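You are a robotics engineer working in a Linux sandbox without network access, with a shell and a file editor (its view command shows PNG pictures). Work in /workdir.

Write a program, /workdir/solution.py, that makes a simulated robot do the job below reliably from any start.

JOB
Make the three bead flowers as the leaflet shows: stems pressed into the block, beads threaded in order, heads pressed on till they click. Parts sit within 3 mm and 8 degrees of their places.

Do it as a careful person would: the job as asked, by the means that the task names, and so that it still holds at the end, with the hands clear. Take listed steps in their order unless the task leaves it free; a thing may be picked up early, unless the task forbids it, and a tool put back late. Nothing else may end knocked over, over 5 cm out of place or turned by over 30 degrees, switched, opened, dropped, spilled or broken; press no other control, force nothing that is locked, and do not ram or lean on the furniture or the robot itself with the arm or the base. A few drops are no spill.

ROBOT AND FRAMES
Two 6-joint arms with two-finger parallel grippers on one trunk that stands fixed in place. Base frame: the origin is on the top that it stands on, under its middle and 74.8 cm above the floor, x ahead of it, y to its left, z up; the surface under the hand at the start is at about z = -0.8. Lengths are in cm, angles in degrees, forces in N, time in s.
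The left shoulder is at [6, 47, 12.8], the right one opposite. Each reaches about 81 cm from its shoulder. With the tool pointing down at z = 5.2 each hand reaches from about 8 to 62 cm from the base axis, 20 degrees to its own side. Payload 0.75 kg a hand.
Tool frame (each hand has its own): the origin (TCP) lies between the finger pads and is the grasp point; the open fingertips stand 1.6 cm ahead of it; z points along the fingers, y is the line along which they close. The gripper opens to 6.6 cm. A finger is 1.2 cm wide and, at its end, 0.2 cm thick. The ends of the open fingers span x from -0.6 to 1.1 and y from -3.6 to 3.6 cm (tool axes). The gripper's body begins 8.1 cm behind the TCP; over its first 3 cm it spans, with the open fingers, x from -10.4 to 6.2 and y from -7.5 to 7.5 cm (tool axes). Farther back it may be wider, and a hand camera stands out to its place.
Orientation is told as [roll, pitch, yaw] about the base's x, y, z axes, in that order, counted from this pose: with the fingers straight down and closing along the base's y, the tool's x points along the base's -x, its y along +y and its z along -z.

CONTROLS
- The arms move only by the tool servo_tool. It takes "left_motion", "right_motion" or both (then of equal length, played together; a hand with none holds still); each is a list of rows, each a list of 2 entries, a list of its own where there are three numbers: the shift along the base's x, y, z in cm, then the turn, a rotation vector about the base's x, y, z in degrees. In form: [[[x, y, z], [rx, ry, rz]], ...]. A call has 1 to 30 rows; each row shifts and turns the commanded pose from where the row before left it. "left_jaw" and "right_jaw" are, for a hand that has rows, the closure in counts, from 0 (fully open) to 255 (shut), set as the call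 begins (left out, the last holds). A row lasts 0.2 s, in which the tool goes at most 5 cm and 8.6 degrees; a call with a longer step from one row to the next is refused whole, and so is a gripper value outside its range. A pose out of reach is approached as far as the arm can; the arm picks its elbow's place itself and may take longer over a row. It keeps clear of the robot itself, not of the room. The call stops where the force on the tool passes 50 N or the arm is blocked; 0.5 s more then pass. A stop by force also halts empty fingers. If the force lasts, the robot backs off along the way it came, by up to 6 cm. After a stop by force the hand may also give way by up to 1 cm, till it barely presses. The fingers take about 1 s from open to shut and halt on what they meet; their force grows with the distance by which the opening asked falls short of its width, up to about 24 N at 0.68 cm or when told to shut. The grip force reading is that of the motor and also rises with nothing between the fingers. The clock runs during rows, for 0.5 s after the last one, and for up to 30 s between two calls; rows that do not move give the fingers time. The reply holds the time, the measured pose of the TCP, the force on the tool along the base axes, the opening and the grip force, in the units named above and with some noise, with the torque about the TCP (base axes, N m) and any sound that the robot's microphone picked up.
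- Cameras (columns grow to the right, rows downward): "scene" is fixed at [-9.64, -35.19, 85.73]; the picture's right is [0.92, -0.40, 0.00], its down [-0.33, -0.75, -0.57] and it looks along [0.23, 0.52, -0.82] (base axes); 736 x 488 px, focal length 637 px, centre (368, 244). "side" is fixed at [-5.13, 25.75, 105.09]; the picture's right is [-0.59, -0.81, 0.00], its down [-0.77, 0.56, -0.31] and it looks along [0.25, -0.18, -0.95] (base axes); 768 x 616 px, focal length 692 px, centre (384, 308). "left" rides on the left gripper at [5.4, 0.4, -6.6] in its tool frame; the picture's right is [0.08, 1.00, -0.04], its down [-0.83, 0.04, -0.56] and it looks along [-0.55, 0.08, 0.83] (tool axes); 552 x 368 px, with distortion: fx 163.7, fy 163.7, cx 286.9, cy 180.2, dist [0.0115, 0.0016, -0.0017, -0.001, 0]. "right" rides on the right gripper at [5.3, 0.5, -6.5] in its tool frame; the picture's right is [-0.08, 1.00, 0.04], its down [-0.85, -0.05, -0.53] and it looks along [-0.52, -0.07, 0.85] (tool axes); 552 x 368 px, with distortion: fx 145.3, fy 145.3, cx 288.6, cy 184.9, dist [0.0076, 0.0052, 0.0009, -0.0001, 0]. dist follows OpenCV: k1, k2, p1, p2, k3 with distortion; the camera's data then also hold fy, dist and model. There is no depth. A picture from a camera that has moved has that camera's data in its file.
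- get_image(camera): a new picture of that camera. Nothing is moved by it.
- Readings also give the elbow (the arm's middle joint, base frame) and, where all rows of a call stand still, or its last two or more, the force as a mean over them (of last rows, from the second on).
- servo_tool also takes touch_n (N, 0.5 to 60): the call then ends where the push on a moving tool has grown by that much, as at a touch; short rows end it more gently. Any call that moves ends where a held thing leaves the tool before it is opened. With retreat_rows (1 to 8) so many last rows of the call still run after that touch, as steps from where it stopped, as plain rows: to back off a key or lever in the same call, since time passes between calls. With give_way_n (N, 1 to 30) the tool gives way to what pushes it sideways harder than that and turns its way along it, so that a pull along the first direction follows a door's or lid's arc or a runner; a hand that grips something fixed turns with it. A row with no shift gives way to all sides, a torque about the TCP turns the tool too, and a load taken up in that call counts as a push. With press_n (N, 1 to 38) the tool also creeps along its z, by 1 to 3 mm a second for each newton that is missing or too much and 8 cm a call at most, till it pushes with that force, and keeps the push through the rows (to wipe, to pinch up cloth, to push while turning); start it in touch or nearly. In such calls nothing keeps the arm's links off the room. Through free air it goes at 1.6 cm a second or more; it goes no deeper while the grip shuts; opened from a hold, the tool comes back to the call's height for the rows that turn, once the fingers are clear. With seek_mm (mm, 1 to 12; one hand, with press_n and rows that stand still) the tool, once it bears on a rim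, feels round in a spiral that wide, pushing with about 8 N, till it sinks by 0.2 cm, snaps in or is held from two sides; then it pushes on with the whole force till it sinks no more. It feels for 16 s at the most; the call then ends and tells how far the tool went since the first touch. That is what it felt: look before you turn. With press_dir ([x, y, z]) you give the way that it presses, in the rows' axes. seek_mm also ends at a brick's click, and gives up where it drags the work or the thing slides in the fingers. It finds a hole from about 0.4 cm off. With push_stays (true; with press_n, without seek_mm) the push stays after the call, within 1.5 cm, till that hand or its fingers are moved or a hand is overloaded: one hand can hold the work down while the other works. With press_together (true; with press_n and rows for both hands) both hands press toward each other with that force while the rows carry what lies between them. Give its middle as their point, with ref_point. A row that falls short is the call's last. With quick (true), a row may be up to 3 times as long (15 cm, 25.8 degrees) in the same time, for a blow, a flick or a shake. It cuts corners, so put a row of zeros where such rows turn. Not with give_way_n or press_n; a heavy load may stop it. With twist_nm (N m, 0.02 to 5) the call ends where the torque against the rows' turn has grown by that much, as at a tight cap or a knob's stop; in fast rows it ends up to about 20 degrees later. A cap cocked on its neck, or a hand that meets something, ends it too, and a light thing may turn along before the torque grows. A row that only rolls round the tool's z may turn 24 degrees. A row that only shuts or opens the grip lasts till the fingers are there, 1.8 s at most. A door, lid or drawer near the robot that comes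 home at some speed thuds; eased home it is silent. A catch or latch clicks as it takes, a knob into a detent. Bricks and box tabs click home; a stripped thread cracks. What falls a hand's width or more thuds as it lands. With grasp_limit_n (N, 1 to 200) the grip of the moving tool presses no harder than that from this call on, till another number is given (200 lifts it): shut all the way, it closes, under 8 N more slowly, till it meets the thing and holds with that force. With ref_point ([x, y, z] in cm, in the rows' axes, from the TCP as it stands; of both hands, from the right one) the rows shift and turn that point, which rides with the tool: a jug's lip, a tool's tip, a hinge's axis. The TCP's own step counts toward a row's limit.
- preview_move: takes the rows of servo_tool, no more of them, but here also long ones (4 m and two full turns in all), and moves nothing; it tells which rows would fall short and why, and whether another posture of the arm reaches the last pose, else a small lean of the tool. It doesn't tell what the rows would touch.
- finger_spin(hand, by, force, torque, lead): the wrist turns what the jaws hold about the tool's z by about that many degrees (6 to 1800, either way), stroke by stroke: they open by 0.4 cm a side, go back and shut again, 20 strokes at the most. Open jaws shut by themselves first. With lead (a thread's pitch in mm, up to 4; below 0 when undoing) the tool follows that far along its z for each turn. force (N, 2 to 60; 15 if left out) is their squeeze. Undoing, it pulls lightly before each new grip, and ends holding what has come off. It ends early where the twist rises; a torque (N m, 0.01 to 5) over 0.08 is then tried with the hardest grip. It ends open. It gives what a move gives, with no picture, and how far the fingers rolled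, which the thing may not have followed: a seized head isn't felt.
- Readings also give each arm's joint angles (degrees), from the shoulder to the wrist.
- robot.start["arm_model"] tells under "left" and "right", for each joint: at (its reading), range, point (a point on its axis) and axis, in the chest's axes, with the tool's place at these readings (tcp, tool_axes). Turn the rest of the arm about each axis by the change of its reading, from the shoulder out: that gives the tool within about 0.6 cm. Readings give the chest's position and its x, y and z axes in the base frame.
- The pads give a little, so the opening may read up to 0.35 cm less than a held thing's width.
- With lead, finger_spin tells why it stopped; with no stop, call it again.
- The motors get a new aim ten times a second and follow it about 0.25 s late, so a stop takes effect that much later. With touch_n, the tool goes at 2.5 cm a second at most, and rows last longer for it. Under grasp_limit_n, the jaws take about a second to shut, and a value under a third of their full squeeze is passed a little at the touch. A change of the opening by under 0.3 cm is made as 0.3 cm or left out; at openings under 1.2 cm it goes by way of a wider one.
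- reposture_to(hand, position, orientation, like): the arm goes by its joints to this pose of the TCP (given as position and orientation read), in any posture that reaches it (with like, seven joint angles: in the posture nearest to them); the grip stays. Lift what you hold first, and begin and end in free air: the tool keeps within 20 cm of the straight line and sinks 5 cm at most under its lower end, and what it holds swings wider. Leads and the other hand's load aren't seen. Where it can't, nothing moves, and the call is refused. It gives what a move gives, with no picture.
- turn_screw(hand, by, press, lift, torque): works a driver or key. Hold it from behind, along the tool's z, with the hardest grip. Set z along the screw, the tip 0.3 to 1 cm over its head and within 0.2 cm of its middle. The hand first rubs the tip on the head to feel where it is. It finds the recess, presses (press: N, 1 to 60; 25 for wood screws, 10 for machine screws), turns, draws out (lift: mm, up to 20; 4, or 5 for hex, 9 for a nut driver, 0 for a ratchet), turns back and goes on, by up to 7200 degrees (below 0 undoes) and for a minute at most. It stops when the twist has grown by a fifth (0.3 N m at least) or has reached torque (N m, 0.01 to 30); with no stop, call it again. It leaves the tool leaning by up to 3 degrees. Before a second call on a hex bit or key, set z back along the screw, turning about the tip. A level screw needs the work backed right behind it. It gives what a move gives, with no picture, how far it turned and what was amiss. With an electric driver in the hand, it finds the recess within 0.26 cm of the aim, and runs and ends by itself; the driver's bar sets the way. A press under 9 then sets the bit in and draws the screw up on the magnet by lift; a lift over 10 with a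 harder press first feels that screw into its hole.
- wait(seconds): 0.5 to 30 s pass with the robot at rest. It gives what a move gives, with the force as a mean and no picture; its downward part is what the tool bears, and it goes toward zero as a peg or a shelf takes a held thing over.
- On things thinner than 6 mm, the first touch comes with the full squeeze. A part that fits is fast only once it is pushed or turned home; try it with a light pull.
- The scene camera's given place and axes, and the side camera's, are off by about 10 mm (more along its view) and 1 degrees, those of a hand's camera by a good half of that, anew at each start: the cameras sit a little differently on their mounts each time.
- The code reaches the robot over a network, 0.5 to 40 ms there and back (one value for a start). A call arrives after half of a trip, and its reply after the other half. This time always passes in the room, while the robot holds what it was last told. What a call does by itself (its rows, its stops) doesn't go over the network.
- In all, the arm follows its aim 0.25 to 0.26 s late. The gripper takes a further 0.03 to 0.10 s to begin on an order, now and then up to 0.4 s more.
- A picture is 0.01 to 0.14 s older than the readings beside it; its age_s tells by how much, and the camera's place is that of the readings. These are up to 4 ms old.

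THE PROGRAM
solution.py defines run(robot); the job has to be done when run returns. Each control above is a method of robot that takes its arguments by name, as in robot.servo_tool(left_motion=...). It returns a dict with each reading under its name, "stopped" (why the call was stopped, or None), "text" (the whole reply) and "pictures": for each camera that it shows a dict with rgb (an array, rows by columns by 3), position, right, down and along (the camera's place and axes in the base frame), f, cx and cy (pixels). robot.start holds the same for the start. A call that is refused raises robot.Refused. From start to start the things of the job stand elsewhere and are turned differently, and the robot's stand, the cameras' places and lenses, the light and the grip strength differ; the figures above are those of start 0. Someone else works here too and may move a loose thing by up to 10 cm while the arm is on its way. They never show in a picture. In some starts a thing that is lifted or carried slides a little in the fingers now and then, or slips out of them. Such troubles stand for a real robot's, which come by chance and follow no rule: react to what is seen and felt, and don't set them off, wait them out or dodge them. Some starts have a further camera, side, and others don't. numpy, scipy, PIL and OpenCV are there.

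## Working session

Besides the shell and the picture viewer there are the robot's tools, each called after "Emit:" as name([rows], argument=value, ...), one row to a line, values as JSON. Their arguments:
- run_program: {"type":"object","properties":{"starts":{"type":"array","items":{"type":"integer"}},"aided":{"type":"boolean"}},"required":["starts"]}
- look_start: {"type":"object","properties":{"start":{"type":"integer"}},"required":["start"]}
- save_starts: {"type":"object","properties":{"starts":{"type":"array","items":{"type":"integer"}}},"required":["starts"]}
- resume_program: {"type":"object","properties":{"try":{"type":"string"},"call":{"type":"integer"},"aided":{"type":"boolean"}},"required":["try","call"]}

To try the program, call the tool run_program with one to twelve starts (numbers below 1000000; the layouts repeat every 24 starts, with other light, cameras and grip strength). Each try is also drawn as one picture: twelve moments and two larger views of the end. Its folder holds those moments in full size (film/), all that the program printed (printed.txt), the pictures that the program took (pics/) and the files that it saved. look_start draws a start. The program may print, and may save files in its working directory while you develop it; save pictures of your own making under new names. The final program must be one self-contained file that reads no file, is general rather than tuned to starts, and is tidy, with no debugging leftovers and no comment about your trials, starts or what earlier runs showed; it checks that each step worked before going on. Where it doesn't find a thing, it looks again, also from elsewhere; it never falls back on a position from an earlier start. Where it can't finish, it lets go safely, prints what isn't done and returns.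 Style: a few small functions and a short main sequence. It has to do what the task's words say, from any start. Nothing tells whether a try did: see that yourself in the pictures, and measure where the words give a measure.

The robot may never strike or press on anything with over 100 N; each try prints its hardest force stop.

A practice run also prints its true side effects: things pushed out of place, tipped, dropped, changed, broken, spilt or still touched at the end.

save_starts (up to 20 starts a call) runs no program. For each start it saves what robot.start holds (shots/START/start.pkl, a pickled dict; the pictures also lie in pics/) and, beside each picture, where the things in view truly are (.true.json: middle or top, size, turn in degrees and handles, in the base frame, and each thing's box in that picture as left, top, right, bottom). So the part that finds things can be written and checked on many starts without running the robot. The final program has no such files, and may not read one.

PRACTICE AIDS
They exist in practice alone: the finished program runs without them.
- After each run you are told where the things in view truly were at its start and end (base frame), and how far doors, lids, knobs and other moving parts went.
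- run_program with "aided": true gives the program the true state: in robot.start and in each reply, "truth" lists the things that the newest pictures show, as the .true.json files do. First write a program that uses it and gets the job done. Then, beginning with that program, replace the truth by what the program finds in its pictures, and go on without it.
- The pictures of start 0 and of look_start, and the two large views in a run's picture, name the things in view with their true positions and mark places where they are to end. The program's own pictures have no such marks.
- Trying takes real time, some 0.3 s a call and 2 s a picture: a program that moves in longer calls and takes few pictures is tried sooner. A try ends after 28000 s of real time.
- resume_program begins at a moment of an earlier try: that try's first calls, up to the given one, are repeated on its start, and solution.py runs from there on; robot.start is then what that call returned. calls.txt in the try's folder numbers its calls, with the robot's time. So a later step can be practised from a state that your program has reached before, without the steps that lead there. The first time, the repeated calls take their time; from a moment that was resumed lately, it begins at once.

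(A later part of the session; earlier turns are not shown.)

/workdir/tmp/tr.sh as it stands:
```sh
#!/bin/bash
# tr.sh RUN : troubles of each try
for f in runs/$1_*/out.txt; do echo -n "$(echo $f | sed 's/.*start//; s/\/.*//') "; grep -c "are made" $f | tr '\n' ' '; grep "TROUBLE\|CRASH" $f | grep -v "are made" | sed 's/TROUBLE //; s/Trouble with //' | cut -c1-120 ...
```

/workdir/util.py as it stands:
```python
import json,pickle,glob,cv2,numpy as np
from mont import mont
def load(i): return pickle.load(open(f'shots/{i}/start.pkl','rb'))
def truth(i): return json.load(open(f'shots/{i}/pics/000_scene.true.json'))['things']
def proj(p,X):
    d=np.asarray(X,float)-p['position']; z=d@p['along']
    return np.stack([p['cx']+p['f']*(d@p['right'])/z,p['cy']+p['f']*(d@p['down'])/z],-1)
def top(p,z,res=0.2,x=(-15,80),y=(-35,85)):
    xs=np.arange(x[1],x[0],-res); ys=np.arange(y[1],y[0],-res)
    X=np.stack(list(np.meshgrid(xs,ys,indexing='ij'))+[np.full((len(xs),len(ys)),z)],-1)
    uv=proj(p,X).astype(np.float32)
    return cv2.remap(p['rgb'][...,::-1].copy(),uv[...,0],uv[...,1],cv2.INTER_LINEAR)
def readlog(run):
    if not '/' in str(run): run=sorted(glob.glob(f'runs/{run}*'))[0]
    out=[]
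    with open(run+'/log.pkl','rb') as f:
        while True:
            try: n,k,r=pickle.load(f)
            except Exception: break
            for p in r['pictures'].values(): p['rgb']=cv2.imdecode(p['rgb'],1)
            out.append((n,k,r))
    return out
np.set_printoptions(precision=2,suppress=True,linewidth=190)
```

View /workdir/tmp/a.png

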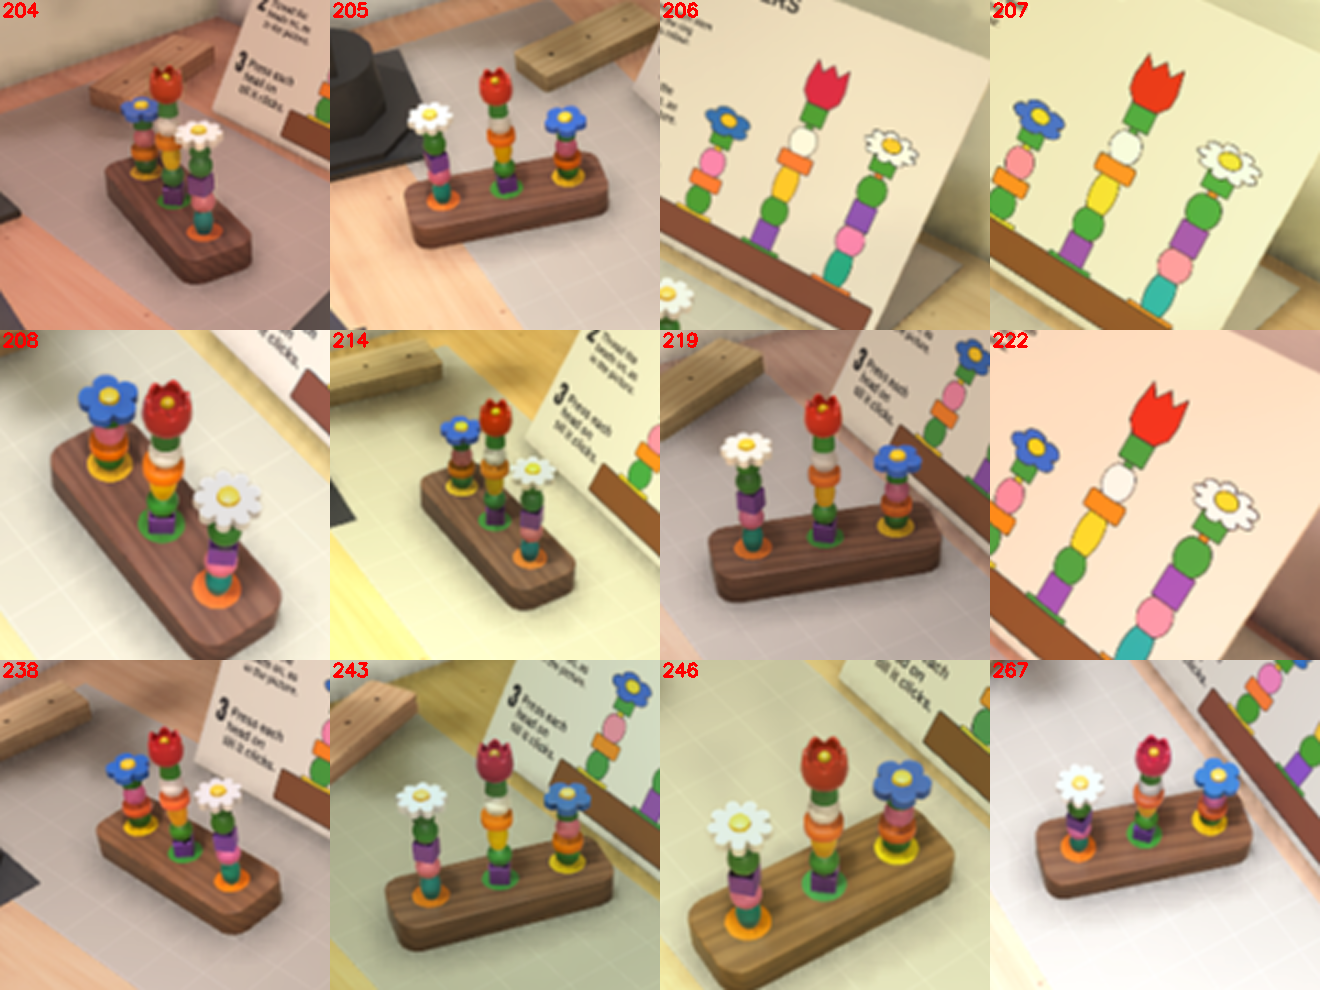

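```bash
cd /workdir && cat tmp/end.py; cp -r src tmp/src_048; python - <<'E'
import cv2,glob,numpy as np
ims=[cv2.imread(sorted(glob.glob(f'runs/047_start{s}/film/*'))[-1]) for s in(206,207,222)]
cv2.imwrite('tmp/a.png',np.hstack([cv2.resize(i,(600,400)) for i in ims]))
E
```

```text
"""end.py RUN: the flowers in the last film frame of each try (crop round the tulip's red, else the whole frame)"""
import sys;sys.path.insert(0,'.')
from util import *
import json
ims=[]
for d in sorted(glob.glob(f'runs/{sys.argv[1]}_*')):
    n=int(d.split('start')[1]);F=sorted(glob.glob(d+'/film/*'));im=cv2.imread(F[-1]);first=cv2.imread(F[0])
    red=lambda i:np.clip(np.log(i[...,2]+8.)-np.log(np.maximum(i[...,1],i[...,0])+8.)-.8,0,1)
    r=cv2.GaussianBlur(np.clip(red(im)-cv2.dilate(red(first),np.ones((3,3))),0,1),(0,0),4);v,u=np.unravel_index(r.argmax(),r.shape)
    im=cv2.resize(cv2.getRectSubPix(im,(150,150),(float(u),float(v+35))),(330,330),interpolation=cv2.INTER_CUBIC);cv2.putText(im,str(n),(2,16),0,.6,(0,0,255),2);ims.append(im)
mont(ims,'tmp/a.png',4)
```

View /workdir/tmp/a.png

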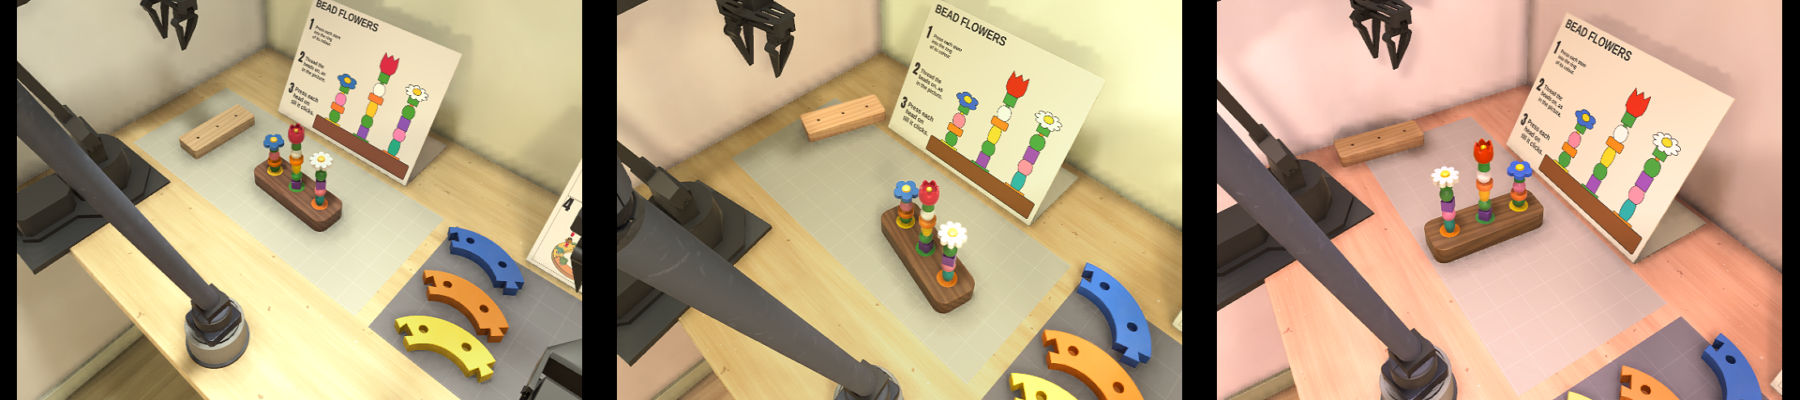

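Emit:
run_program(starts=[209,210,211,212,213,215,216,217,218,220,221,231])

```text
start 209: the program ran to its end; ended at 932 s after 936 calls; force stops 0; side effects: none; picture: runs/048_start209/film.png
truly, at the start (base frame, cm): flower block middle [34.3, 22.7, 1.1], turned 89.0 degrees; round bead middle [23.6, 30.9, 0.6], turned 108.0 degrees; disc bead middle [31.3, -6.3, 0.1], turned 61.0 degrees; round bead middle [26.7, 20.7, 0.6], turned -96.0 degrees; cube bead middle [43.2, 2.3, 0.5], turned -94.0 degrees; round bead middle [38.9, 2.0, 0.6], turned 124.0 degrees; barrel bead middle [27.6, 3.7, 0.8], turned 132.0 degrees; disc bead middle [41.6, 45.7, 0.1], turned -83.0 degrees; round bead middle [15.2, -4.1, 0.6], turned 177.0 degrees; barrel bead middle [19.9, 33.2, 0.8], turned -157.0 degrees; round bead middle [26.0, 43.7, 0.6], turned 56.0 degrees; cube bead middle [19.5, 17.3, 0.5], turned 2.0 degrees; round bead middle [27.3, 49.4, 0.6], turned 138.0 degrees; short stem middle [38.5, 55.8, 4.8], turned -123.0 degrees; forget-me-not head middle [31.3, 64.4, 1.0], turned 85.0 degrees; long stem middle [44.9, 56.1, 7.2], turned -86.0 degrees
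truly, at the end (base frame, cm): flower block middle [34.3, 22.8, 1.1], turned 90.0 degrees; round bead middle [34.2, 15.5, 3.9], turned 147.0 degrees; disc bead middle [34.2, 22.8, 10.4], turned 73.0 degrees; round bead middle [34.3, 30.0, 6.6], turned -98.0 degrees; cube bead middle [34.3, 22.9, 3.8], turned -55.0 degrees; round bead middle [34.3, 30.1, 10.8], turned 104.0 degrees; barrel bead middle [34.2, 22.8, 8.4], turned 178.0 degrees; disc bead middle [34.2, 15.5, 5.6], turned -157.0 degrees; round bead middle [34.2, 22.8, 12.1], turned -148.0 degrees; barrel bead middle [34.3, 30.1, 4.2], turned -149.0 degrees; round bead middle [34.2, 15.5, 7.3], turned -39.0 degrees; cube bead middle [34.3, 30.0, 8.7], turned 55.0 degrees; round bead middle [34.2, 22.8, 6.0], turned 29.0 degrees; forget-me-not head middle [34.2, 15.5, 10.2], turned 143.0 degrees; long stem middle [34.3, 22.8, 7.6], turned -148.0 degrees; tulip head middle [34.3, 22.8, 15.9], turned -90.0 degrees

start 210: the program ran to its end; ended at 930 s after 934 calls; force stops 0; side effects: none; picture: runs/048_start210/film.png
truly, at the start (base frame, cm): flower block middle [27.7, 14.8, 1.2], turned -92.0 degrees; round bead middle [34.9, 9.4, 0.6], turned -101.0 degrees; disc bead middle [29.4, -5.7, 0.1], turned 49.0 degrees; round bead middle [27.4, 39.3, 0.6], turned -88.0 degrees; cube bead middle [24.7, 33.3, 0.6], turned 142.0 degrees; round bead middle [41.5, 9.5, 0.6], turned 42.0 degrees; barrel bead middle [37.9, 17.7, 0.9], turned 95.0 degrees; disc bead middle [11.9, -11.2, 0.1], turned 156.0 degrees; round bead middle [11.7, 21.3, 0.6], turned -98.0 degrees; barrel bead middle [35.4, -1.4, 0.9], turned -42.0 degrees; round bead middle [20.4, 29.4, 0.6], turned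 -62.0 degrees; cube bead middle [34.4, 34.5, 0.6], turned 120.0 degrees; round bead middle [40.2, 5.1, 0.6], turned 52.0 degrees; short stem middle [37.1, 49.4, 5.0], turned 4.0 degrees; forget-me-not head middle [12.6, 2.7, 1.1], turned 50.0 degrees; long stem middle [49.5, 45.1, 7.5], turned -109.0 degrees
truly, at the end (base frame, cm): flower block middle [28.0, 14.6, 1.2], turned -93.0 degrees; round bead middle [28.4, 22.2, 4.1], turned 172.0 degrees; disc bead middle [28.3, 22.2, 5.8], turned 74.0 degrees; round bead middle [28.4, 22.1, 7.6], turned -147.0 degrees; cube bead middle [27.7, 7.1, 9.1], turned 119.0 degrees; round bead middle [28.0, 14.6, 6.2], turned 50.0 degrees; barrel bead middle [28.1, 14.7, 8.7], turned 108.0 degrees; disc bead middle [28.0, 14.7, 10.8], turned -160.0 degrees; round bead middle [28.1, 14.7, 12.6], turned -74.0 degrees; barrel bead middle [27.7, 7.1, 4.3], turned -36.0 degrees; round bead middle [27.7, 7.1, 6.9], turned -105.0 degrees; cube bead middle [28.0, 14.7, 4.0], turned 101.0 degrees; round bead middle [27.7, 7.0, 11.3], turned 73.0 degrees; short stem middle [28.4, 22.2, 5.5], turned -18.0 degrees; forget-me-not head middle [28.4, 22.2, 10.6], turned 25.0 degrees; long stem middle [28.0, 14.6, 8.0], turned -169.0 degrees

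start 211: the program ran to its end; ended at 926 s after 914 calls; force stops 0; side effects: none; picture: runs/048_start211/film.png
truly, at the start (base frame, cm): flower block middle [21.0, 21.2, 0.8], turned 177.0 degrees; round bead middle [23.3, -2.2, 0.2], turned 131.0 degrees; disc bead middle [46.0, 12.3, -0.3], turned 83.0 degrees; round bead middle [19.8, 4.3, 0.2], turned 152.0 degrees; cube bead middle [59.8, 31.9, 0.1], turned 81.0 degrees; round bead middle [42.6, 24.0, 0.2], turned -96.0 degrees; barrel bead middle [54.7, 44.9, 0.5], turned -117.0 degrees; disc bead middle [31.1, 43.4, -0.3], turned 61.0 degrees; round bead middle [36.0, -19.0, 0.2], turned 33.0 degrees; barrel bead middle [37.6, 11.4, 0.5], turned 79.0 degrees; round bead middle [67.3, 26.0, 0.2], turned 21.0 degrees; cube bead middle [30.6, -2.0, 0.1], turned 66.0 degrees; round bead middle [40.6, 0.6, 0.2], turned 97.0 degrees; short stem middle [39.7, 34.7, 4.6], turned -180.0 degrees; forget-me-not head middle [45.7, 3.6, 0.6], turned 144.0 degrees; long stem middle [52.4, 31.1, 7.1], turned -105.0 degrees
truly, at the end (base frame, cm): flower block middle [21.1, 21.1, 0.8], turned 176.0 degrees; round bead middle [13.6, 21.7, 10.9], turned -174.0 degrees; disc bead middle [21.2, 21.1, 10.4], turned 85.0 degrees; round bead middle [28.7, 20.6, 7.2], turned 135.0 degrees; cube bead middle [13.5, 21.6, 8.7], turned -82.0 degrees; round bead middle [21.2, 21.1, 5.8], turned -102.0 degrees; barrel bead middle [21.2, 21.1, 8.3], turned -108.0 degrees; disc bead middle [28.6, 20.6, 5.4], turned 37.0 degrees; round bead middle [21.2, 21.1, 12.2], turned 95.0 degrees; barrel bead middle [13.5, 21.6, 3.9], turned 5.0 degrees; round bead middle [13.6, 21.6, 6.4], turned 172.0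 degrees; cube bead middle [21.1, 21.1, 3.6], turned 38.0 degrees; round bead middle [28.7, 20.6, 3.6], turned 72.0 degrees; forget-me-not head middle [28.7, 20.6, 10.2], turned 175.0 degrees; long stem middle [21.1, 21.1, 7.5], turned -154.0 degrees; tulip head middle [21.1, 21.1, 16.1], turned -116.0 degrees

start 212: the program ran to its end; ended at 926 s after 946 calls; force stops 0; side effects: none; picture: runs/048_start212/film.png
truly, at the start (base frame, cm): flower block middle [37.1, 8.3, 1.1], turned -89.0 degrees; round bead middle [30.1, 48.0, 0.5], turned 63.0 degrees; disc bead middle [44.2, 26.4, 0.0], turned 15.0 degrees; round bead middle [10.3, 33.3, 0.5], turned -152.0 degrees; cube bead middle [15.9, 7.2, 0.4], turned -42.0 degrees; round bead middle [34.3, 25.0, 0.5], turned 177.0 degrees; barrel bead middle [8.5, -2.1, 0.8], turned 155.0 degrees; disc bead middle [31.9, 40.8, 0.0], turned -179.0 degrees; round bead middle [46.8, 8.3, 0.5], turned -66.0 degrees; barrel bead middle [38.7, 26.8, 0.8], turned -3.0 degrees; round bead middle [44.7, -12.0, 0.5], turned 59.0 degrees; cube bead middle [27.9, 11.4, 0.4], turned -150.0 degrees; round bead middle [21.0, 3.0, 0.5], turned -72.0 degrees; short stem middle [45.1, 34.8, 4.7], turned 42.0 degrees; forget-me-not head middle [50.9, 16.7, 0.9], turned 178.0 degrees; long stem middle [51.4, 34.3, 7.0], turned -94.0 degrees
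truly, at the end (base frame, cm): flower block middle [37.1, 8.2, 1.1], turned -90.0 degrees; round bead middle [37.1, 8.3, 5.8], turned 120.0 degrees; disc bead middle [37.1, 8.2, 10.2], turned 59.0 degrees; round bead middle [37.1, 1.0, 6.4], turned 66.0 degrees; cube bead middle [37.1, 1.0, 8.5], turned -46.0 degrees; round bead middle [37.0, 15.4, 3.8], turned 111.0 degrees; barrel bead middle [37.1, 8.2, 8.2], turned 46.0 degrees; disc bead middle [37.1, 15.4, 5.4], turned 146.0 degrees; round bead middle [37.1, 8.2, 11.8], turned -68.0 degrees; barrel bead middle [37.1, 1.0, 4.0], turned -75.0 degrees; round bead middle [37.1, 15.4, 7.1], turned 138.0 degrees; cube bead middle [37.1, 8.2, 3.7], turned -146.0 degrees; round bead middle [37.1, 1.0, 10.6], turned -43.0 degrees; short stem middle [37.1, 15.4, 5.1], turned 23.0 degrees; forget-me-not head middle [37.1, 15.4, 10.0], turned 147.0 degrees; long stem middle [37.1, 8.2, 7.5], turned -113.0 degrees

start 213: the program ran to its end; ended at 1025 s after 1038 calls; force stops 0; side effects: none; picture: runs/048_start213/film.png
truly, at the start (base frame, cm): flower block middle [37.5, 19.9, 1.0], turned -88.0 degrees; round bead middle [31.0, 33.3, 0.4], turned -102.0 degrees; disc bead middle [46.0, 5.1, 0.0], turned 102.0 degrees; round bead middle [15.8, 21.7, 0.4], turned 76.0 degrees; cube bead middle [15.5, 3.4, 0.4], turned 108.0 degrees; round bead middle [27.9, 10.7, 0.4], turned 115.0 degrees; barrel bead middle [28.2, 25.8, 0.7], turned -166.0 degrees; disc bead middle [17.3, 26.7, 0.0], turned 46.0 degrees; round bead middle [20.8, 38.7, 0.4], turned -118.0 degrees; barrel bead middle [25.2, 14.5, 0.7], turned -62.0 degrees; round bead middle [12.3, 25.1, 0.4], turned -166.0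 degrees; cube bead middle [37.9, -2.2, 0.4], turned -56.0 degrees; round bead middle [45.7, 28.1, 0.4], turned -112.0 degrees; short stem middle [43.9, 46.9, 4.6], turned 31.0 degrees; forget-me-not head middle [33.4, 46.6, 0.8], turned 67.0 degrees; long stem middle [55.9, 43.9, 6.9], turned -104.0 degrees
truly, at the end (base frame, cm): flower block middle [37.5, 19.9, 1.0], turned -89.0 degrees; round bead middle [37.7, 12.7, 10.5], turned -135.0 degrees; disc bead middle [37.3, 27.1, 5.4], turned 132.0 degrees; round bead middle [37.6, 12.8, 6.3], turned 85.0 degrees; cube bead middle [37.7, 12.7, 8.4], turned 165.0 degrees; round bead middle [37.3, 27.1, 3.7], turned 98.0 degrees; barrel bead middle [37.5, 19.9, 8.1], turned 134.0 degrees; disc bead middle [37.5, 19.9, 10.1], turned 76.0 degrees; round bead middle [37.6, 19.9, 11.7], turned 179.0 degrees; barrel bead middle [37.7, 12.7, 3.9], turned -47.0 degrees; round bead middle [37.3, 27.1, 7.0], turned 171.0 degrees; cube bead middle [37.6, 20.0, 3.6], turned -42.0 degrees; round bead middle [37.5, 19.9, 5.7], turned -115.0 degrees; short stem middle [37.3, 27.1, 5.0], turned -8.0 degrees; forget-me-not head middle [37.3, 27.1, 9.9], turned -6.0 degrees; long stem middle [37.5, 19.9, 7.4], turned -145.0 degrees

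start 215: the program ran to its end; ended at 989 s after 986 calls; force stops 0; side effects: none; picture: runs/048_start215/film.png
truly, at the start (base frame, cm): flower block middle [38.4, 15.2, 1.4], turned -99.0 degrees; round bead middle [28.8, 13.5, 0.8], turned -58.0 degrees; disc bead middle [35.7, 31.7, 0.4], turned 141.0 degrees; round bead middle [19.0, 6.9, 0.8], turned -92.0 degrees; cube bead middle [14.9, 9.5, 0.8], turned -4.0 degrees; round bead middle [29.0, 7.8, 0.8], turned -141.0 degrees; barrel bead middle [56.6, 44.3, 1.1], turned -4.0 degrees; disc bead middle [59.6, 32.3, 0.4], turned 155.0 degrees; round bead middle [25.6, 45.4, 0.8], turned -11.0 degrees; barrel bead middle [30.4, 21.0, 1.1], turned -87.0 degrees; round bead middle [23.5, 36.2, 0.8], turned 114.0 degrees; cube bead middle [28.7, -7.1, 0.8], turned 146.0 degrees; round bead middle [46.6, -15.0, 0.8], turned -51.0 degrees; short stem middle [45.6, 49.6, 4.9], turned 153.0 degrees; forget-me-not head middle [42.5, -6.1, 1.2], turned 127.0 degrees; long stem middle [50.7, 46.9, 7.1], turned -117.0 degrees
truly, at the end (base frame, cm): flower block middle [38.9, 14.8, 1.4], turned -100.0 degrees; round bead middle [38.8, 14.8, 6.0], turned 31.0 degrees; disc bead middle [40.1, 21.7, 5.6], turned 96.0 degrees; round bead middle [40.1, 21.7, 7.2], turned -83.0 degrees; cube bead middle [37.7, 8.0, 8.6], turned 34.0 degrees; round bead middle [37.7, 8.0, 10.6], turned -144.0 degrees; barrel bead middle [38.9, 14.8, 8.3], turned -29.0 degrees; disc bead middle [38.8, 14.8, 10.2], turned 97.0 degrees; round bead middle [38.8, 14.8, 11.8], turned -87.0 degrees; barrel bead middle [37.7, 8.0, 4.2], turned -140.0 degrees; round bead middle [37.7, 8.1, 6.6], turned 127.0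 degrees; cube bead middle [38.9, 14.8, 4.0], turned 146.0 degrees; round bead middle [40.1, 21.7, 4.0], turned -21.0 degrees; short stem middle [40.1, 21.7, 5.3], turned 151.0 degrees; forget-me-not head middle [40.1, 21.7, 10.0], turned 148.0 degrees; long stem middle [38.9, 14.8, 7.6], turned -142.0 degrees

start 216: the program ran to its end; ended at 967 s after 930 calls; force stops 0; side effects: none; picture: runs/048_start216/film.png
truly, at the start (base frame, cm): flower block middle [32.2, 12.3, 0.8], turned -107.0 degrees; round bead middle [21.5, -0.4, 0.3], turned 167.0 degrees; disc bead middle [13.6, 24.7, -0.2], turned -56.0 degrees; round bead middle [44.3, 11.0, 0.3], turned 152.0 degrees; cube bead middle [0.7, -9.6, 0.2], turned -97.0 degrees; round bead middle [24.9, -5.9, 0.3], turned -177.0 degrees; barrel bead middle [13.4, 11.3, 0.5], turned -71.0 degrees; disc bead middle [12.1, 32.5, -0.2], turned -151.0 degrees; round bead middle [16.1, -12.4, 0.3], turned 88.0 degrees; barrel bead middle [47.4, 20.3, 0.5], turned -8.0 degrees; round bead middle [14.4, 15.7, 0.3], turned 86.0 degrees; cube bead middle [29.2, 36.4, 0.2], turned 78.0 degrees; round bead middle [34.4, -19.0, 0.3], turned -108.0 degrees; short stem middle [45.5, 41.3, 4.4], turned -24.0 degrees; forget-me-not head middle [31.0, -3.0, 0.7], turned -91.0 degrees; long stem middle [50.4, 37.6, 6.7], turned -126.0 degrees
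truly, at the end (base frame, cm): flower block middle [32.1, 12.4, 0.8], turned -107.0 degrees; round bead middle [30.1, 5.6, 10.2], turned -151.0 degrees; disc bead middle [34.2, 19.1, 5.2], turned -47.0 degrees; round bead middle [34.2, 19.1, 6.8], turned 161.0 degrees; cube bead middle [30.0, 5.6, 8.2], turned -137.0 degrees; round bead middle [34.2, 19.1, 3.5], turned 149.0 degrees; barrel bead middle [32.2, 12.4, 7.9], turned -49.0 degrees; disc bead middle [32.1, 12.4, 9.8], turned -65.0 degrees; round bead middle [32.1, 12.4, 11.4], turned 103.0 degrees; barrel bead middle [30.1, 5.6, 3.8], turned -14.0 degrees; round bead middle [30.1, 5.6, 6.1], turned 89.0 degrees; cube bead middle [32.2, 12.4, 3.5], turned 51.0 degrees; round bead middle [32.1, 12.4, 5.5], turned -66.0 degrees; short stem middle [34.2, 19.2, 4.8], turned 2.0 degrees; forget-me-not head middle [34.2, 19.2, 9.6], turned -41.0 degrees; long stem middle [32.1, 12.4, 7.1], turned -163.0 degrees

start 217: the program ran to its end; ended at 997 s after 1007 calls; force stops 0; side effects: none; picture: runs/048_start217/film.png
truly, at the start (base frame, cm): flower block middle [35.5, 9.1, 1.1], turned -101.0 degrees; round bead middle [27.0, -9.6, 0.5], turned -15.0 degrees; disc bead middle [25.7, 0.0, 0.1], turned -36.0 degrees; round bead middle [48.7, 23.0, 0.5], turned 5.0 degrees; cube bead middle [33.5, -16.0, 0.5], turned -13.0 degrees; round bead middle [13.3, 17.9, 0.5], turned -160.0 degrees; barrel bead middle [27.9, -15.9, 0.8], turned -102.0 degrees; disc bead middle [51.6, 55.1, 0.1], turned -91.0 degrees; round bead middle [45.6, 12.4, 0.5], turned 154.0 degrees; barrel bead middle [26.7, 25.2, 0.8], turned 25.0 degrees; round bead middle [31.1, 53.1, 0.5], turned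 -109.0 degrees; cube bead middle [41.9, -2.2, 0.5], turned -154.0 degrees; round bead middle [22.5, 17.9, 0.5], turned -20.0 degrees; short stem middle [42.4, 44.0, 4.5], turned 129.0 degrees; forget-me-not head middle [21.3, 36.1, 0.9], turned -173.0 degrees; long stem middle [47.4, 41.1, 6.8], turned -119.0 degrees
truly, at the end (base frame, cm): flower block middle [35.7, 8.9, 1.1], turned -101.0 degrees; round bead middle [34.3, 2.1, 10.3], turned -36.0 degrees; disc bead middle [35.8, 8.8, 9.9], turned -62.0 degrees; round bead middle [34.3, 2.1, 6.2], turned -2.0 degrees; cube bead middle [35.7, 8.8, 3.6], turned 128.0 degrees; round bead middle [35.7, 8.9, 5.6], turned -133.0 degrees; barrel bead middle [35.8, 8.9, 8.0], turned -91.0 degrees; disc bead middle [37.0, 15.7, 5.3], turned -12.0 degrees; round bead middle [35.8, 8.9, 11.5], turned 155.0 degrees; barrel bead middle [34.3, 2.1, 3.9], turned 7.0 degrees; round bead middle [37.0, 15.7, 6.9], turned -112.0 degrees; cube bead middle [34.3, 2.2, 8.3], turned 152.0 degrees; round bead middle [37.0, 15.7, 3.7], turned -29.0 degrees; short stem middle [37.1, 15.7, 5.0], turned 111.0 degrees; forget-me-not head middle [37.1, 15.7, 9.7], turned -160.0 degrees; long stem middle [35.7, 8.9, 7.2], turned -159.0 degrees

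start 218: the program ran to its end; ended at 989 s after 971 calls; force stops 0; side effects: none; picture: runs/048_start218/film.png
truly, at the start (base frame, cm): flower block middle [29.8, 7.4, 1.2], turned 86.0 degrees; round bead middle [48.0, 35.5, 0.7], turned 52.0 degrees; disc bead middle [28.9, 23.5, 0.2], turned -7.0 degrees; round bead middle [30.6, -21.9, 0.7], turned 121.0 degrees; cube bead middle [38.8, 23.1, 0.6], turned 108.0 degrees; round bead middle [30.4, -11.5, 0.7], turned -14.0 degrees; barrel bead middle [16.7, 21.7, 0.9], turned -62.0 degrees; disc bead middle [21.3, 26.8, 0.2], turned 8.0 degrees; round bead middle [12.1, 11.6, 0.7], turned -12.0 degrees; barrel bead middle [8.4, 0.5, 0.9], turned -136.0 degrees; round bead middle [21.7, 13.3, 0.7], turned 90.0 degrees; cube bead middle [37.9, 13.2, 0.6], turned -154.0 degrees; round bead middle [12.8, -14.5, 0.7], turned 177.0 degrees; short stem middle [28.1, 45.8, 4.9], turned 124.0 degrees; forget-me-not head middle [40.0, 3.2, 1.1], turned 86.0 degrees; long stem middle [40.5, 42.9, 7.3], turned -103.0 degrees
truly, at the end (base frame, cm): flower block middle [30.4, 6.5, 1.2], turned 86.0 degrees; round bead middle [29.9, -0.7, 4.0], turned 9.0 degrees; disc bead middle [29.9, -0.7, 5.7], turned -31.0 degrees; round bead middle [30.8, 13.8, 6.7], turned -174.0 degrees; cube bead middle [30.4, 6.5, 3.9], turned 124.0 degrees; round bead middle [30.4, 6.4, 6.1], turned -5.0 degrees; barrel bead middle [30.4, 6.5, 8.5], turned -66.0 degrees; disc bead middle [30.4, 6.5, 10.5], turned 27.0 degrees; round bead middle [30.4, 6.5, 12.2], turned 12.0 degrees; barrel bead middle [30.8, 13.7, 4.2], turned -123.0 degrees; round bead middle [29.9, -0.7, 7.4], turned -134.0 degrees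; cube bead middle [30.8, 13.7, 8.8], turned 136.0 degrees; round bead middle [30.8, 13.7, 10.9], turned -138.0 degrees; short stem middle [29.9, -0.8, 5.3], turned 66.0 degrees; forget-me-not head middle [29.9, -0.8, 10.3], turned 57.0 degrees; long stem middle [30.4, 6.5, 7.7], turned -162.0 degrees

start 220: the program ran to its end; ended at 944 s after 931 calls; force stops 0; side effects: none; picture: runs/048_start220/film.png
truly, at the start (base frame, cm): flower block middle [24.2, 11.1, 1.2], turned 1.0 degrees; round bead middle [36.3, 55.5, 0.7], turned 165.0 degrees; disc bead middle [38.0, 1.9, 0.3], turned 169.0 degrees; round bead middle [30.8, -7.2, 0.7], turned -48.0 degrees; cube bead middle [40.8, 39.8, 0.7], turned 3.0 degrees; round bead middle [32.2, -1.8, 0.7], turned -133.0 degrees; barrel bead middle [26.9, -9.4, 1.0], turned 45.0 degrees; disc bead middle [26.2, 47.8, 0.3], turned -108.0 degrees; round bead middle [57.3, 49.1, 0.7], turned 83.0 degrees; barrel bead middle [22.1, 34.7, 1.0], turned -83.0 degrees; round bead middle [42.8, 11.3, 0.7], turned 4.0 degrees; cube bead middle [47.6, 38.3, 0.7], turned -33.0 degrees; round bead middle [44.0, -12.4, 0.7], turned -134.0 degrees; short stem middle [35.3, 48.5, 4.7], turned 34.0 degrees; forget-me-not head middle [34.1, -13.5, 1.1], turned -19.0 degrees; long stem middle [46.5, 45.4, 7.0], turned -105.0 degrees
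truly, at the end (base frame, cm): flower block middle [24.3, 11.5, 1.2], turned 2.0 degrees; round bead middle [17.4, 11.2, 3.8], turned -171.0 degrees; disc bead middle [24.3, 11.5, 10.0], turned -166.0 degrees; round bead middle [31.1, 11.8, 6.4], turned -12.0 degrees; cube bead middle [31.2, 11.8, 8.4], turned 34.0 degrees; round bead middle [24.3, 11.5, 5.8], turned -121.0 degrees; barrel bead middle [24.3, 11.5, 8.1], turned 49.0 degrees; disc bead middle [17.4, 11.3, 5.5], turned -151.0 degrees; round bead middle [24.3, 11.5, 11.6], turned 50.0 degrees; barrel bead middle [31.2, 11.7, 4.1], turned -90.0 degrees; round bead middle [17.4, 11.3, 7.1], turned 3.0 degrees; cube bead middle [24.3, 11.5, 3.8], turned -144.0 degrees; round bead middle [31.2, 11.8, 10.4], turned -100.0 degrees; short stem middle [17.4, 11.2, 5.1], turned -35.0 degrees; forget-me-not head middle [17.4, 11.2, 9.8], turned -70.0 degrees; long stem middle [24.3, 11.5, 7.4], turned -164.0 degrees

start 221: the program ran to its end; ended at 963 s after 938 calls; force stops 0; side effects: none; picture: runs/048_start221/film.png
truly, at the start (base frame, cm): flower block middle [27.0, 21.3, 1.1], turned -88.0 degrees; round bead middle [33.6, 3.7, 0.6], turned -115.0 degrees; disc bead middle [20.0, 35.6, 0.1], turned 165.0 degrees; round bead middle [36.0, 28.7, 0.6], turned 138.0 degrees; cube bead middle [21.1, 5.3, 0.5], turned 97.0 degrees; round bead middle [40.6, 28.8, 0.6], turned 37.0 degrees; barrel bead middle [10.3, 32.1, 0.8], turned -6.0 degrees; disc bead middle [52.9, 50.6, 0.1], turned 87.0 degrees; round bead middle [25.7, 38.0, 0.6], turned -5.0 degrees; barrel bead middle [35.4, 15.4, 0.8], turned -159.0 degrees; round bead middle [9.1, 15.8, 0.6], turned 141.0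 degrees; cube bead middle [9.4, -12.4, 0.5], turned -174.0 degrees; round bead middle [41.8, 3.5, 0.6], turned 114.0 degrees; short stem middle [29.8, 57.8, 4.8], turned 89.0 degrees; forget-me-not head middle [42.5, 11.8, 1.0], turned 98.0 degrees; long stem middle [35.8, 60.1, 7.2], turned -68.0 degrees
truly, at the end (base frame, cm): flower block middle [27.2, 20.7, 1.1], turned -89.0 degrees; round bead middle [27.2, 20.7, 5.9], turned -126.0 degrees; disc bead middle [27.1, 28.0, 5.6], turned 110.0 degrees; round bead middle [27.1, 28.0, 7.3], turned 119.0 degrees; cube bead middle [27.2, 20.8, 3.8], turned 128.0 degrees; round bead middle [27.1, 27.9, 3.9], turned 18.0 degrees; barrel bead middle [27.3, 20.7, 8.4], turned 64.0 degrees; disc bead middle [27.3, 20.7, 10.3], turned -95.0 degrees; round bead middle [27.2, 20.7, 12.0], turned -8.0 degrees; barrel bead middle [27.3, 13.4, 4.1], turned 142.0 degrees; round bead middle [27.4, 13.5, 6.6], turned -165.0 degrees; cube bead middle [27.3, 13.6, 8.7], turned -141.0 degrees; round bead middle [27.4, 13.5, 10.8], turned 129.0 degrees; short stem middle [27.1, 28.0, 5.2], turned 67.0 degrees; forget-me-not head middle [27.1, 28.0, 10.2], turned 174.0 degrees; long stem middle [27.2, 20.7, 7.6], turned -57.0 degrees

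start 231: the program ran to its end; ended at 967 s after 957 calls; force stops 0; side effects: none; picture: runs/048_start231/film.png
truly, at the start (base frame, cm): flower block middle [27.4, 7.5, 0.8], turned -114.0 degrees; round bead middle [34.6, -5.7, 0.3], turned -65.0 degrees; disc bead middle [25.2, 27.4, -0.2], turned -106.0 degrees; round bead middle [19.8, -14.2, 0.3], turned 25.0 degrees; cube bead middle [35.2, 23.9, 0.2], turned 4.0 degrees; round bead middle [41.6, -0.7, 0.3], turned 29.0 degrees; barrel bead middle [14.9, 29.0, 0.5], turned 90.0 degrees; disc bead middle [41.4, 13.3, -0.2], turned 76.0 degrees; round bead middle [43.8, 20.2, 0.3], turned -93.0 degrees; barrel bead middle [29.9, 40.9, 0.5], turned -24.0 degrees; round bead middle [17.2, 18.5, 0.3], turned -104.0 degrees; cube bead middle [36.0, 55.4, 0.2], turned 29.0 degrees; round bead middle [36.3, 4.3, 0.3], turned -37.0 degrees; short stem middle [44.4, 46.8, 4.4], turned 31.0 degrees; forget-me-not head middle [35.4, 31.5, 0.7], turned -50.0 degrees; long stem middle [55.1, 40.5, 6.8], turned -120.0 degrees
truly, at the end (base frame, cm): flower block middle [27.2, 7.6, 0.8], turned -114.0 degrees; round bead middle [24.3, 1.1, 10.3], turned -54.0 degrees; disc bead middle [27.2, 7.5, 9.9], turned -131.0 degrees; round bead middle [24.3, 1.1, 6.2], turned 9.0 degrees; cube bead middle [24.3, 1.1, 8.2], turned 15.0 degrees; round bead middle [27.2, 7.6, 5.5], turned 40.0 degrees; barrel bead middle [27.2, 7.6, 7.9], turned 100.0 degrees; disc bead middle [30.1, 14.0, 5.2], turned 28.0 degrees; round bead middle [27.2, 7.5, 11.5], turned -112.0 degrees; barrel bead middle [24.3, 1.1, 3.8], turned -124.0 degrees; round bead middle [30.1, 14.0, 6.8], turned -103.0 degrees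; cube bead middle [27.2, 7.6, 3.5], turned 82.0 degrees; round bead middle [30.1, 14.1, 3.5], turned -34.0 degrees; short stem middle [30.1, 14.1, 4.8], turned -8.0 degrees; forget-me-not head middle [30.1, 14.1, 9.7], turned -87.0 degrees; long stem middle [27.2, 7.6, 7.2], turned -155.0 degrees
```

```bash
cd /workdir; sed -i 's/first=cv2.imread(F\[0\])/first=[cv2.imread(f) for f in F[:6]]/; s/cv2.dilate(red(first),/cv2.dilate(np.max([red(f) for f in first],0),/' tmp/end.py; sh tmp/tr.sh 048; python tmp/end.py 048
```

```text
209 1 
210 1 
211 1 
212 1 
213 1 [482 468s] the purple bead: the purple bead is no longer where it was
215 1 
216 1 
217 1 
218 1 
220 1 
221 1 [489 488s] the green bead: the green bead is no longer where it was
231 1 [494 494s] the green bead: the green bead is no longer where it was
```

View /workdir/tmp/a.png

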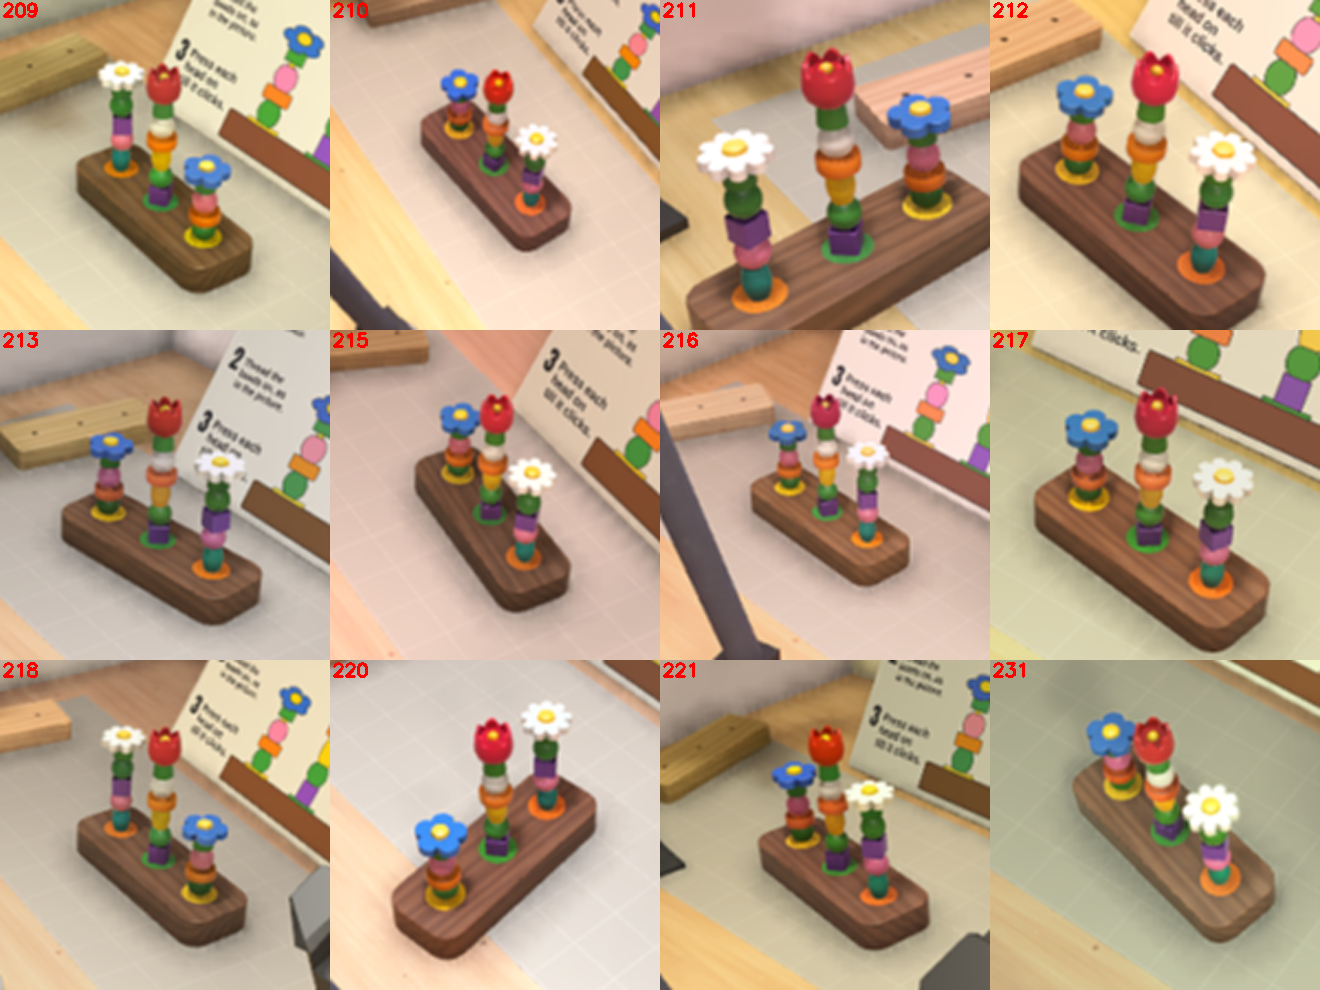

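```bash
cd /workdir && cat mk.sh && ./mk.sh final && python tmp/lint.py; wc -l solution.py; grep -n -E "DEV|say\(|note\(|open\(|pickle|print\(" solution.py; echo; grep -n "#" solution.py | cut -c1-150
```

```text
#!/bin/bash
# mk.sh [extra files]: development build; mk.sh final: clean build
if [ "$1" = final ]; then cat src/*.py | grep -v '#DEV' > solution.py; else cat src/*.py exp/notes.py "$@" exp/dev.py > solution.py; fi
long function fit 30
unused def run
1881 solution.py
1782:                print(f"Looking again: {trouble}")
1840:                print(f"Trouble with the {part}: {trouble}")
1867:                print(f"The {self.busy.side} hand is not clear: {trouble}")
1877:        print("The three flowers are made.")
1880:        print(f"Stopped: {trouble}. Not mounted: {left}.")

22:# ---------------------------------------------------------------- geometry
118:# ---------------------------------------------------------------- arms
123:STIFFNESS = np.radians([43, 265, 227, 78, 37, 10]) * 100   # N cm for each degree
124:FRICTION = np.array([0.35, 0.45, 0.3, 0.05, 0.1, 0.1])     # degrees by which a joint trails its aim
127:TOUCH = 8   # an upward force that friction in the joints does not explain
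132:    heard = ""   # what the robot's microphone picked up since the last part was offered to a flower
141:        self.load = None   # the part in the fingers, placed in the tool's frame
301:# ---------------------------------------------------------------- pictures
305:EDGE_BIAS = 0.5   # pixels by which blur may make all outlines look wider or narrower
306:# Hue, usual saturation and hue tolerance in log-chroma space.
412:# ---------------------------------------------------------------- fitting outlines
512:# ---------------------------------------------------------------- calibration
591:# ---------------------------------------------------------------- the kit
593:STEMS = {"yellow": (9.07, 3), "green": (13.7, 5), "orange": (12.55, 4)}   # length, and beads that fit on it
605:    waist: float            # height at which it is gripped
606:    leans: tuple = (0,)     # leans at which it can rest, the usual one first
607:    sides: int = 0          # faces or petals; 0 for a round part
608:    pose: Pose = None       # None while its place is unknown
740:    if part.sort == "stem" and part.upright:   # its lower end is hidden in a hole
746:# ---------------------------------------------------------------- maps of the table
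815:# ---------------------------------------------------------------- the leaflet
879:# ---------------------------------------------------------------- the scene
883:SURE, FAINT, GONE = 0.4, 0.25, 0.2   # shares of an outline that show when a thing is found, known again, or missed
888:    parts: list          # stem, beads, head
890:    foot: Pose           # the middle of its ring on the block
891:    done: int = 0        # how many of the parts are mounted
892:    firm: bool = True    # false till the last of them has clicked or, if it is a bead, has been seen in its place
1205:# ---------------------------------------------------------------- free space
1207:# Balls (x, y, z, radius) that cover the links, the hand and one finger.
1216:LEAST_ROOM = -0.4   # the balls are that much larger than what they cover
1326:# ---------------------------------------------------------------- planning grasps
1328:PAD = np.array([0.3, 0, FINGERTIP])   # the middle between the fingers' ends
1329:HOVER = 6.0                           # height from which a part is approached
1330:EASY, HARD = 6.0, 25.0                # costs above which one detour, and a second one, are considered
1331:# Tilts at which the hand can see and push. The red head's cup hides its socket unless the hand leans.
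1503:# ---------------------------------------------------------------- handling one part
1505:# Offsets (ahead, sideways) at which a part is offered when it meets a rim.
1508:FREE_WAY = {"stem": 1.55, "bead": 0.7, "head": 0.65}    # a part that gets this far is not on a rim
1510:GRIPPED_PUSH, MOST_PUSH = 13, 40   # the hardest push on a part in the fingers, and with shut fingertips
1511:HEAD_YIELD = 0.45                  # a hand that gets farther than that has slid on the head or tipped it
1720:# ---------------------------------------------------------------- the job
1722:# Viewpoints (x, y, z, yaw, tilt) from which the hand cameras see the whole table.
1730:MOST_MOVES, MOST_TRIES = 12, 7   # moves for one part, and tries for one move
1826:        if part.sort == "stem" and part.pose and not part.upright:   # its ends look alike, but it topples over its foot
```

```bash
cd /workdir && cp solution.py tmp/final_049.py
```

```text
(no output)
```

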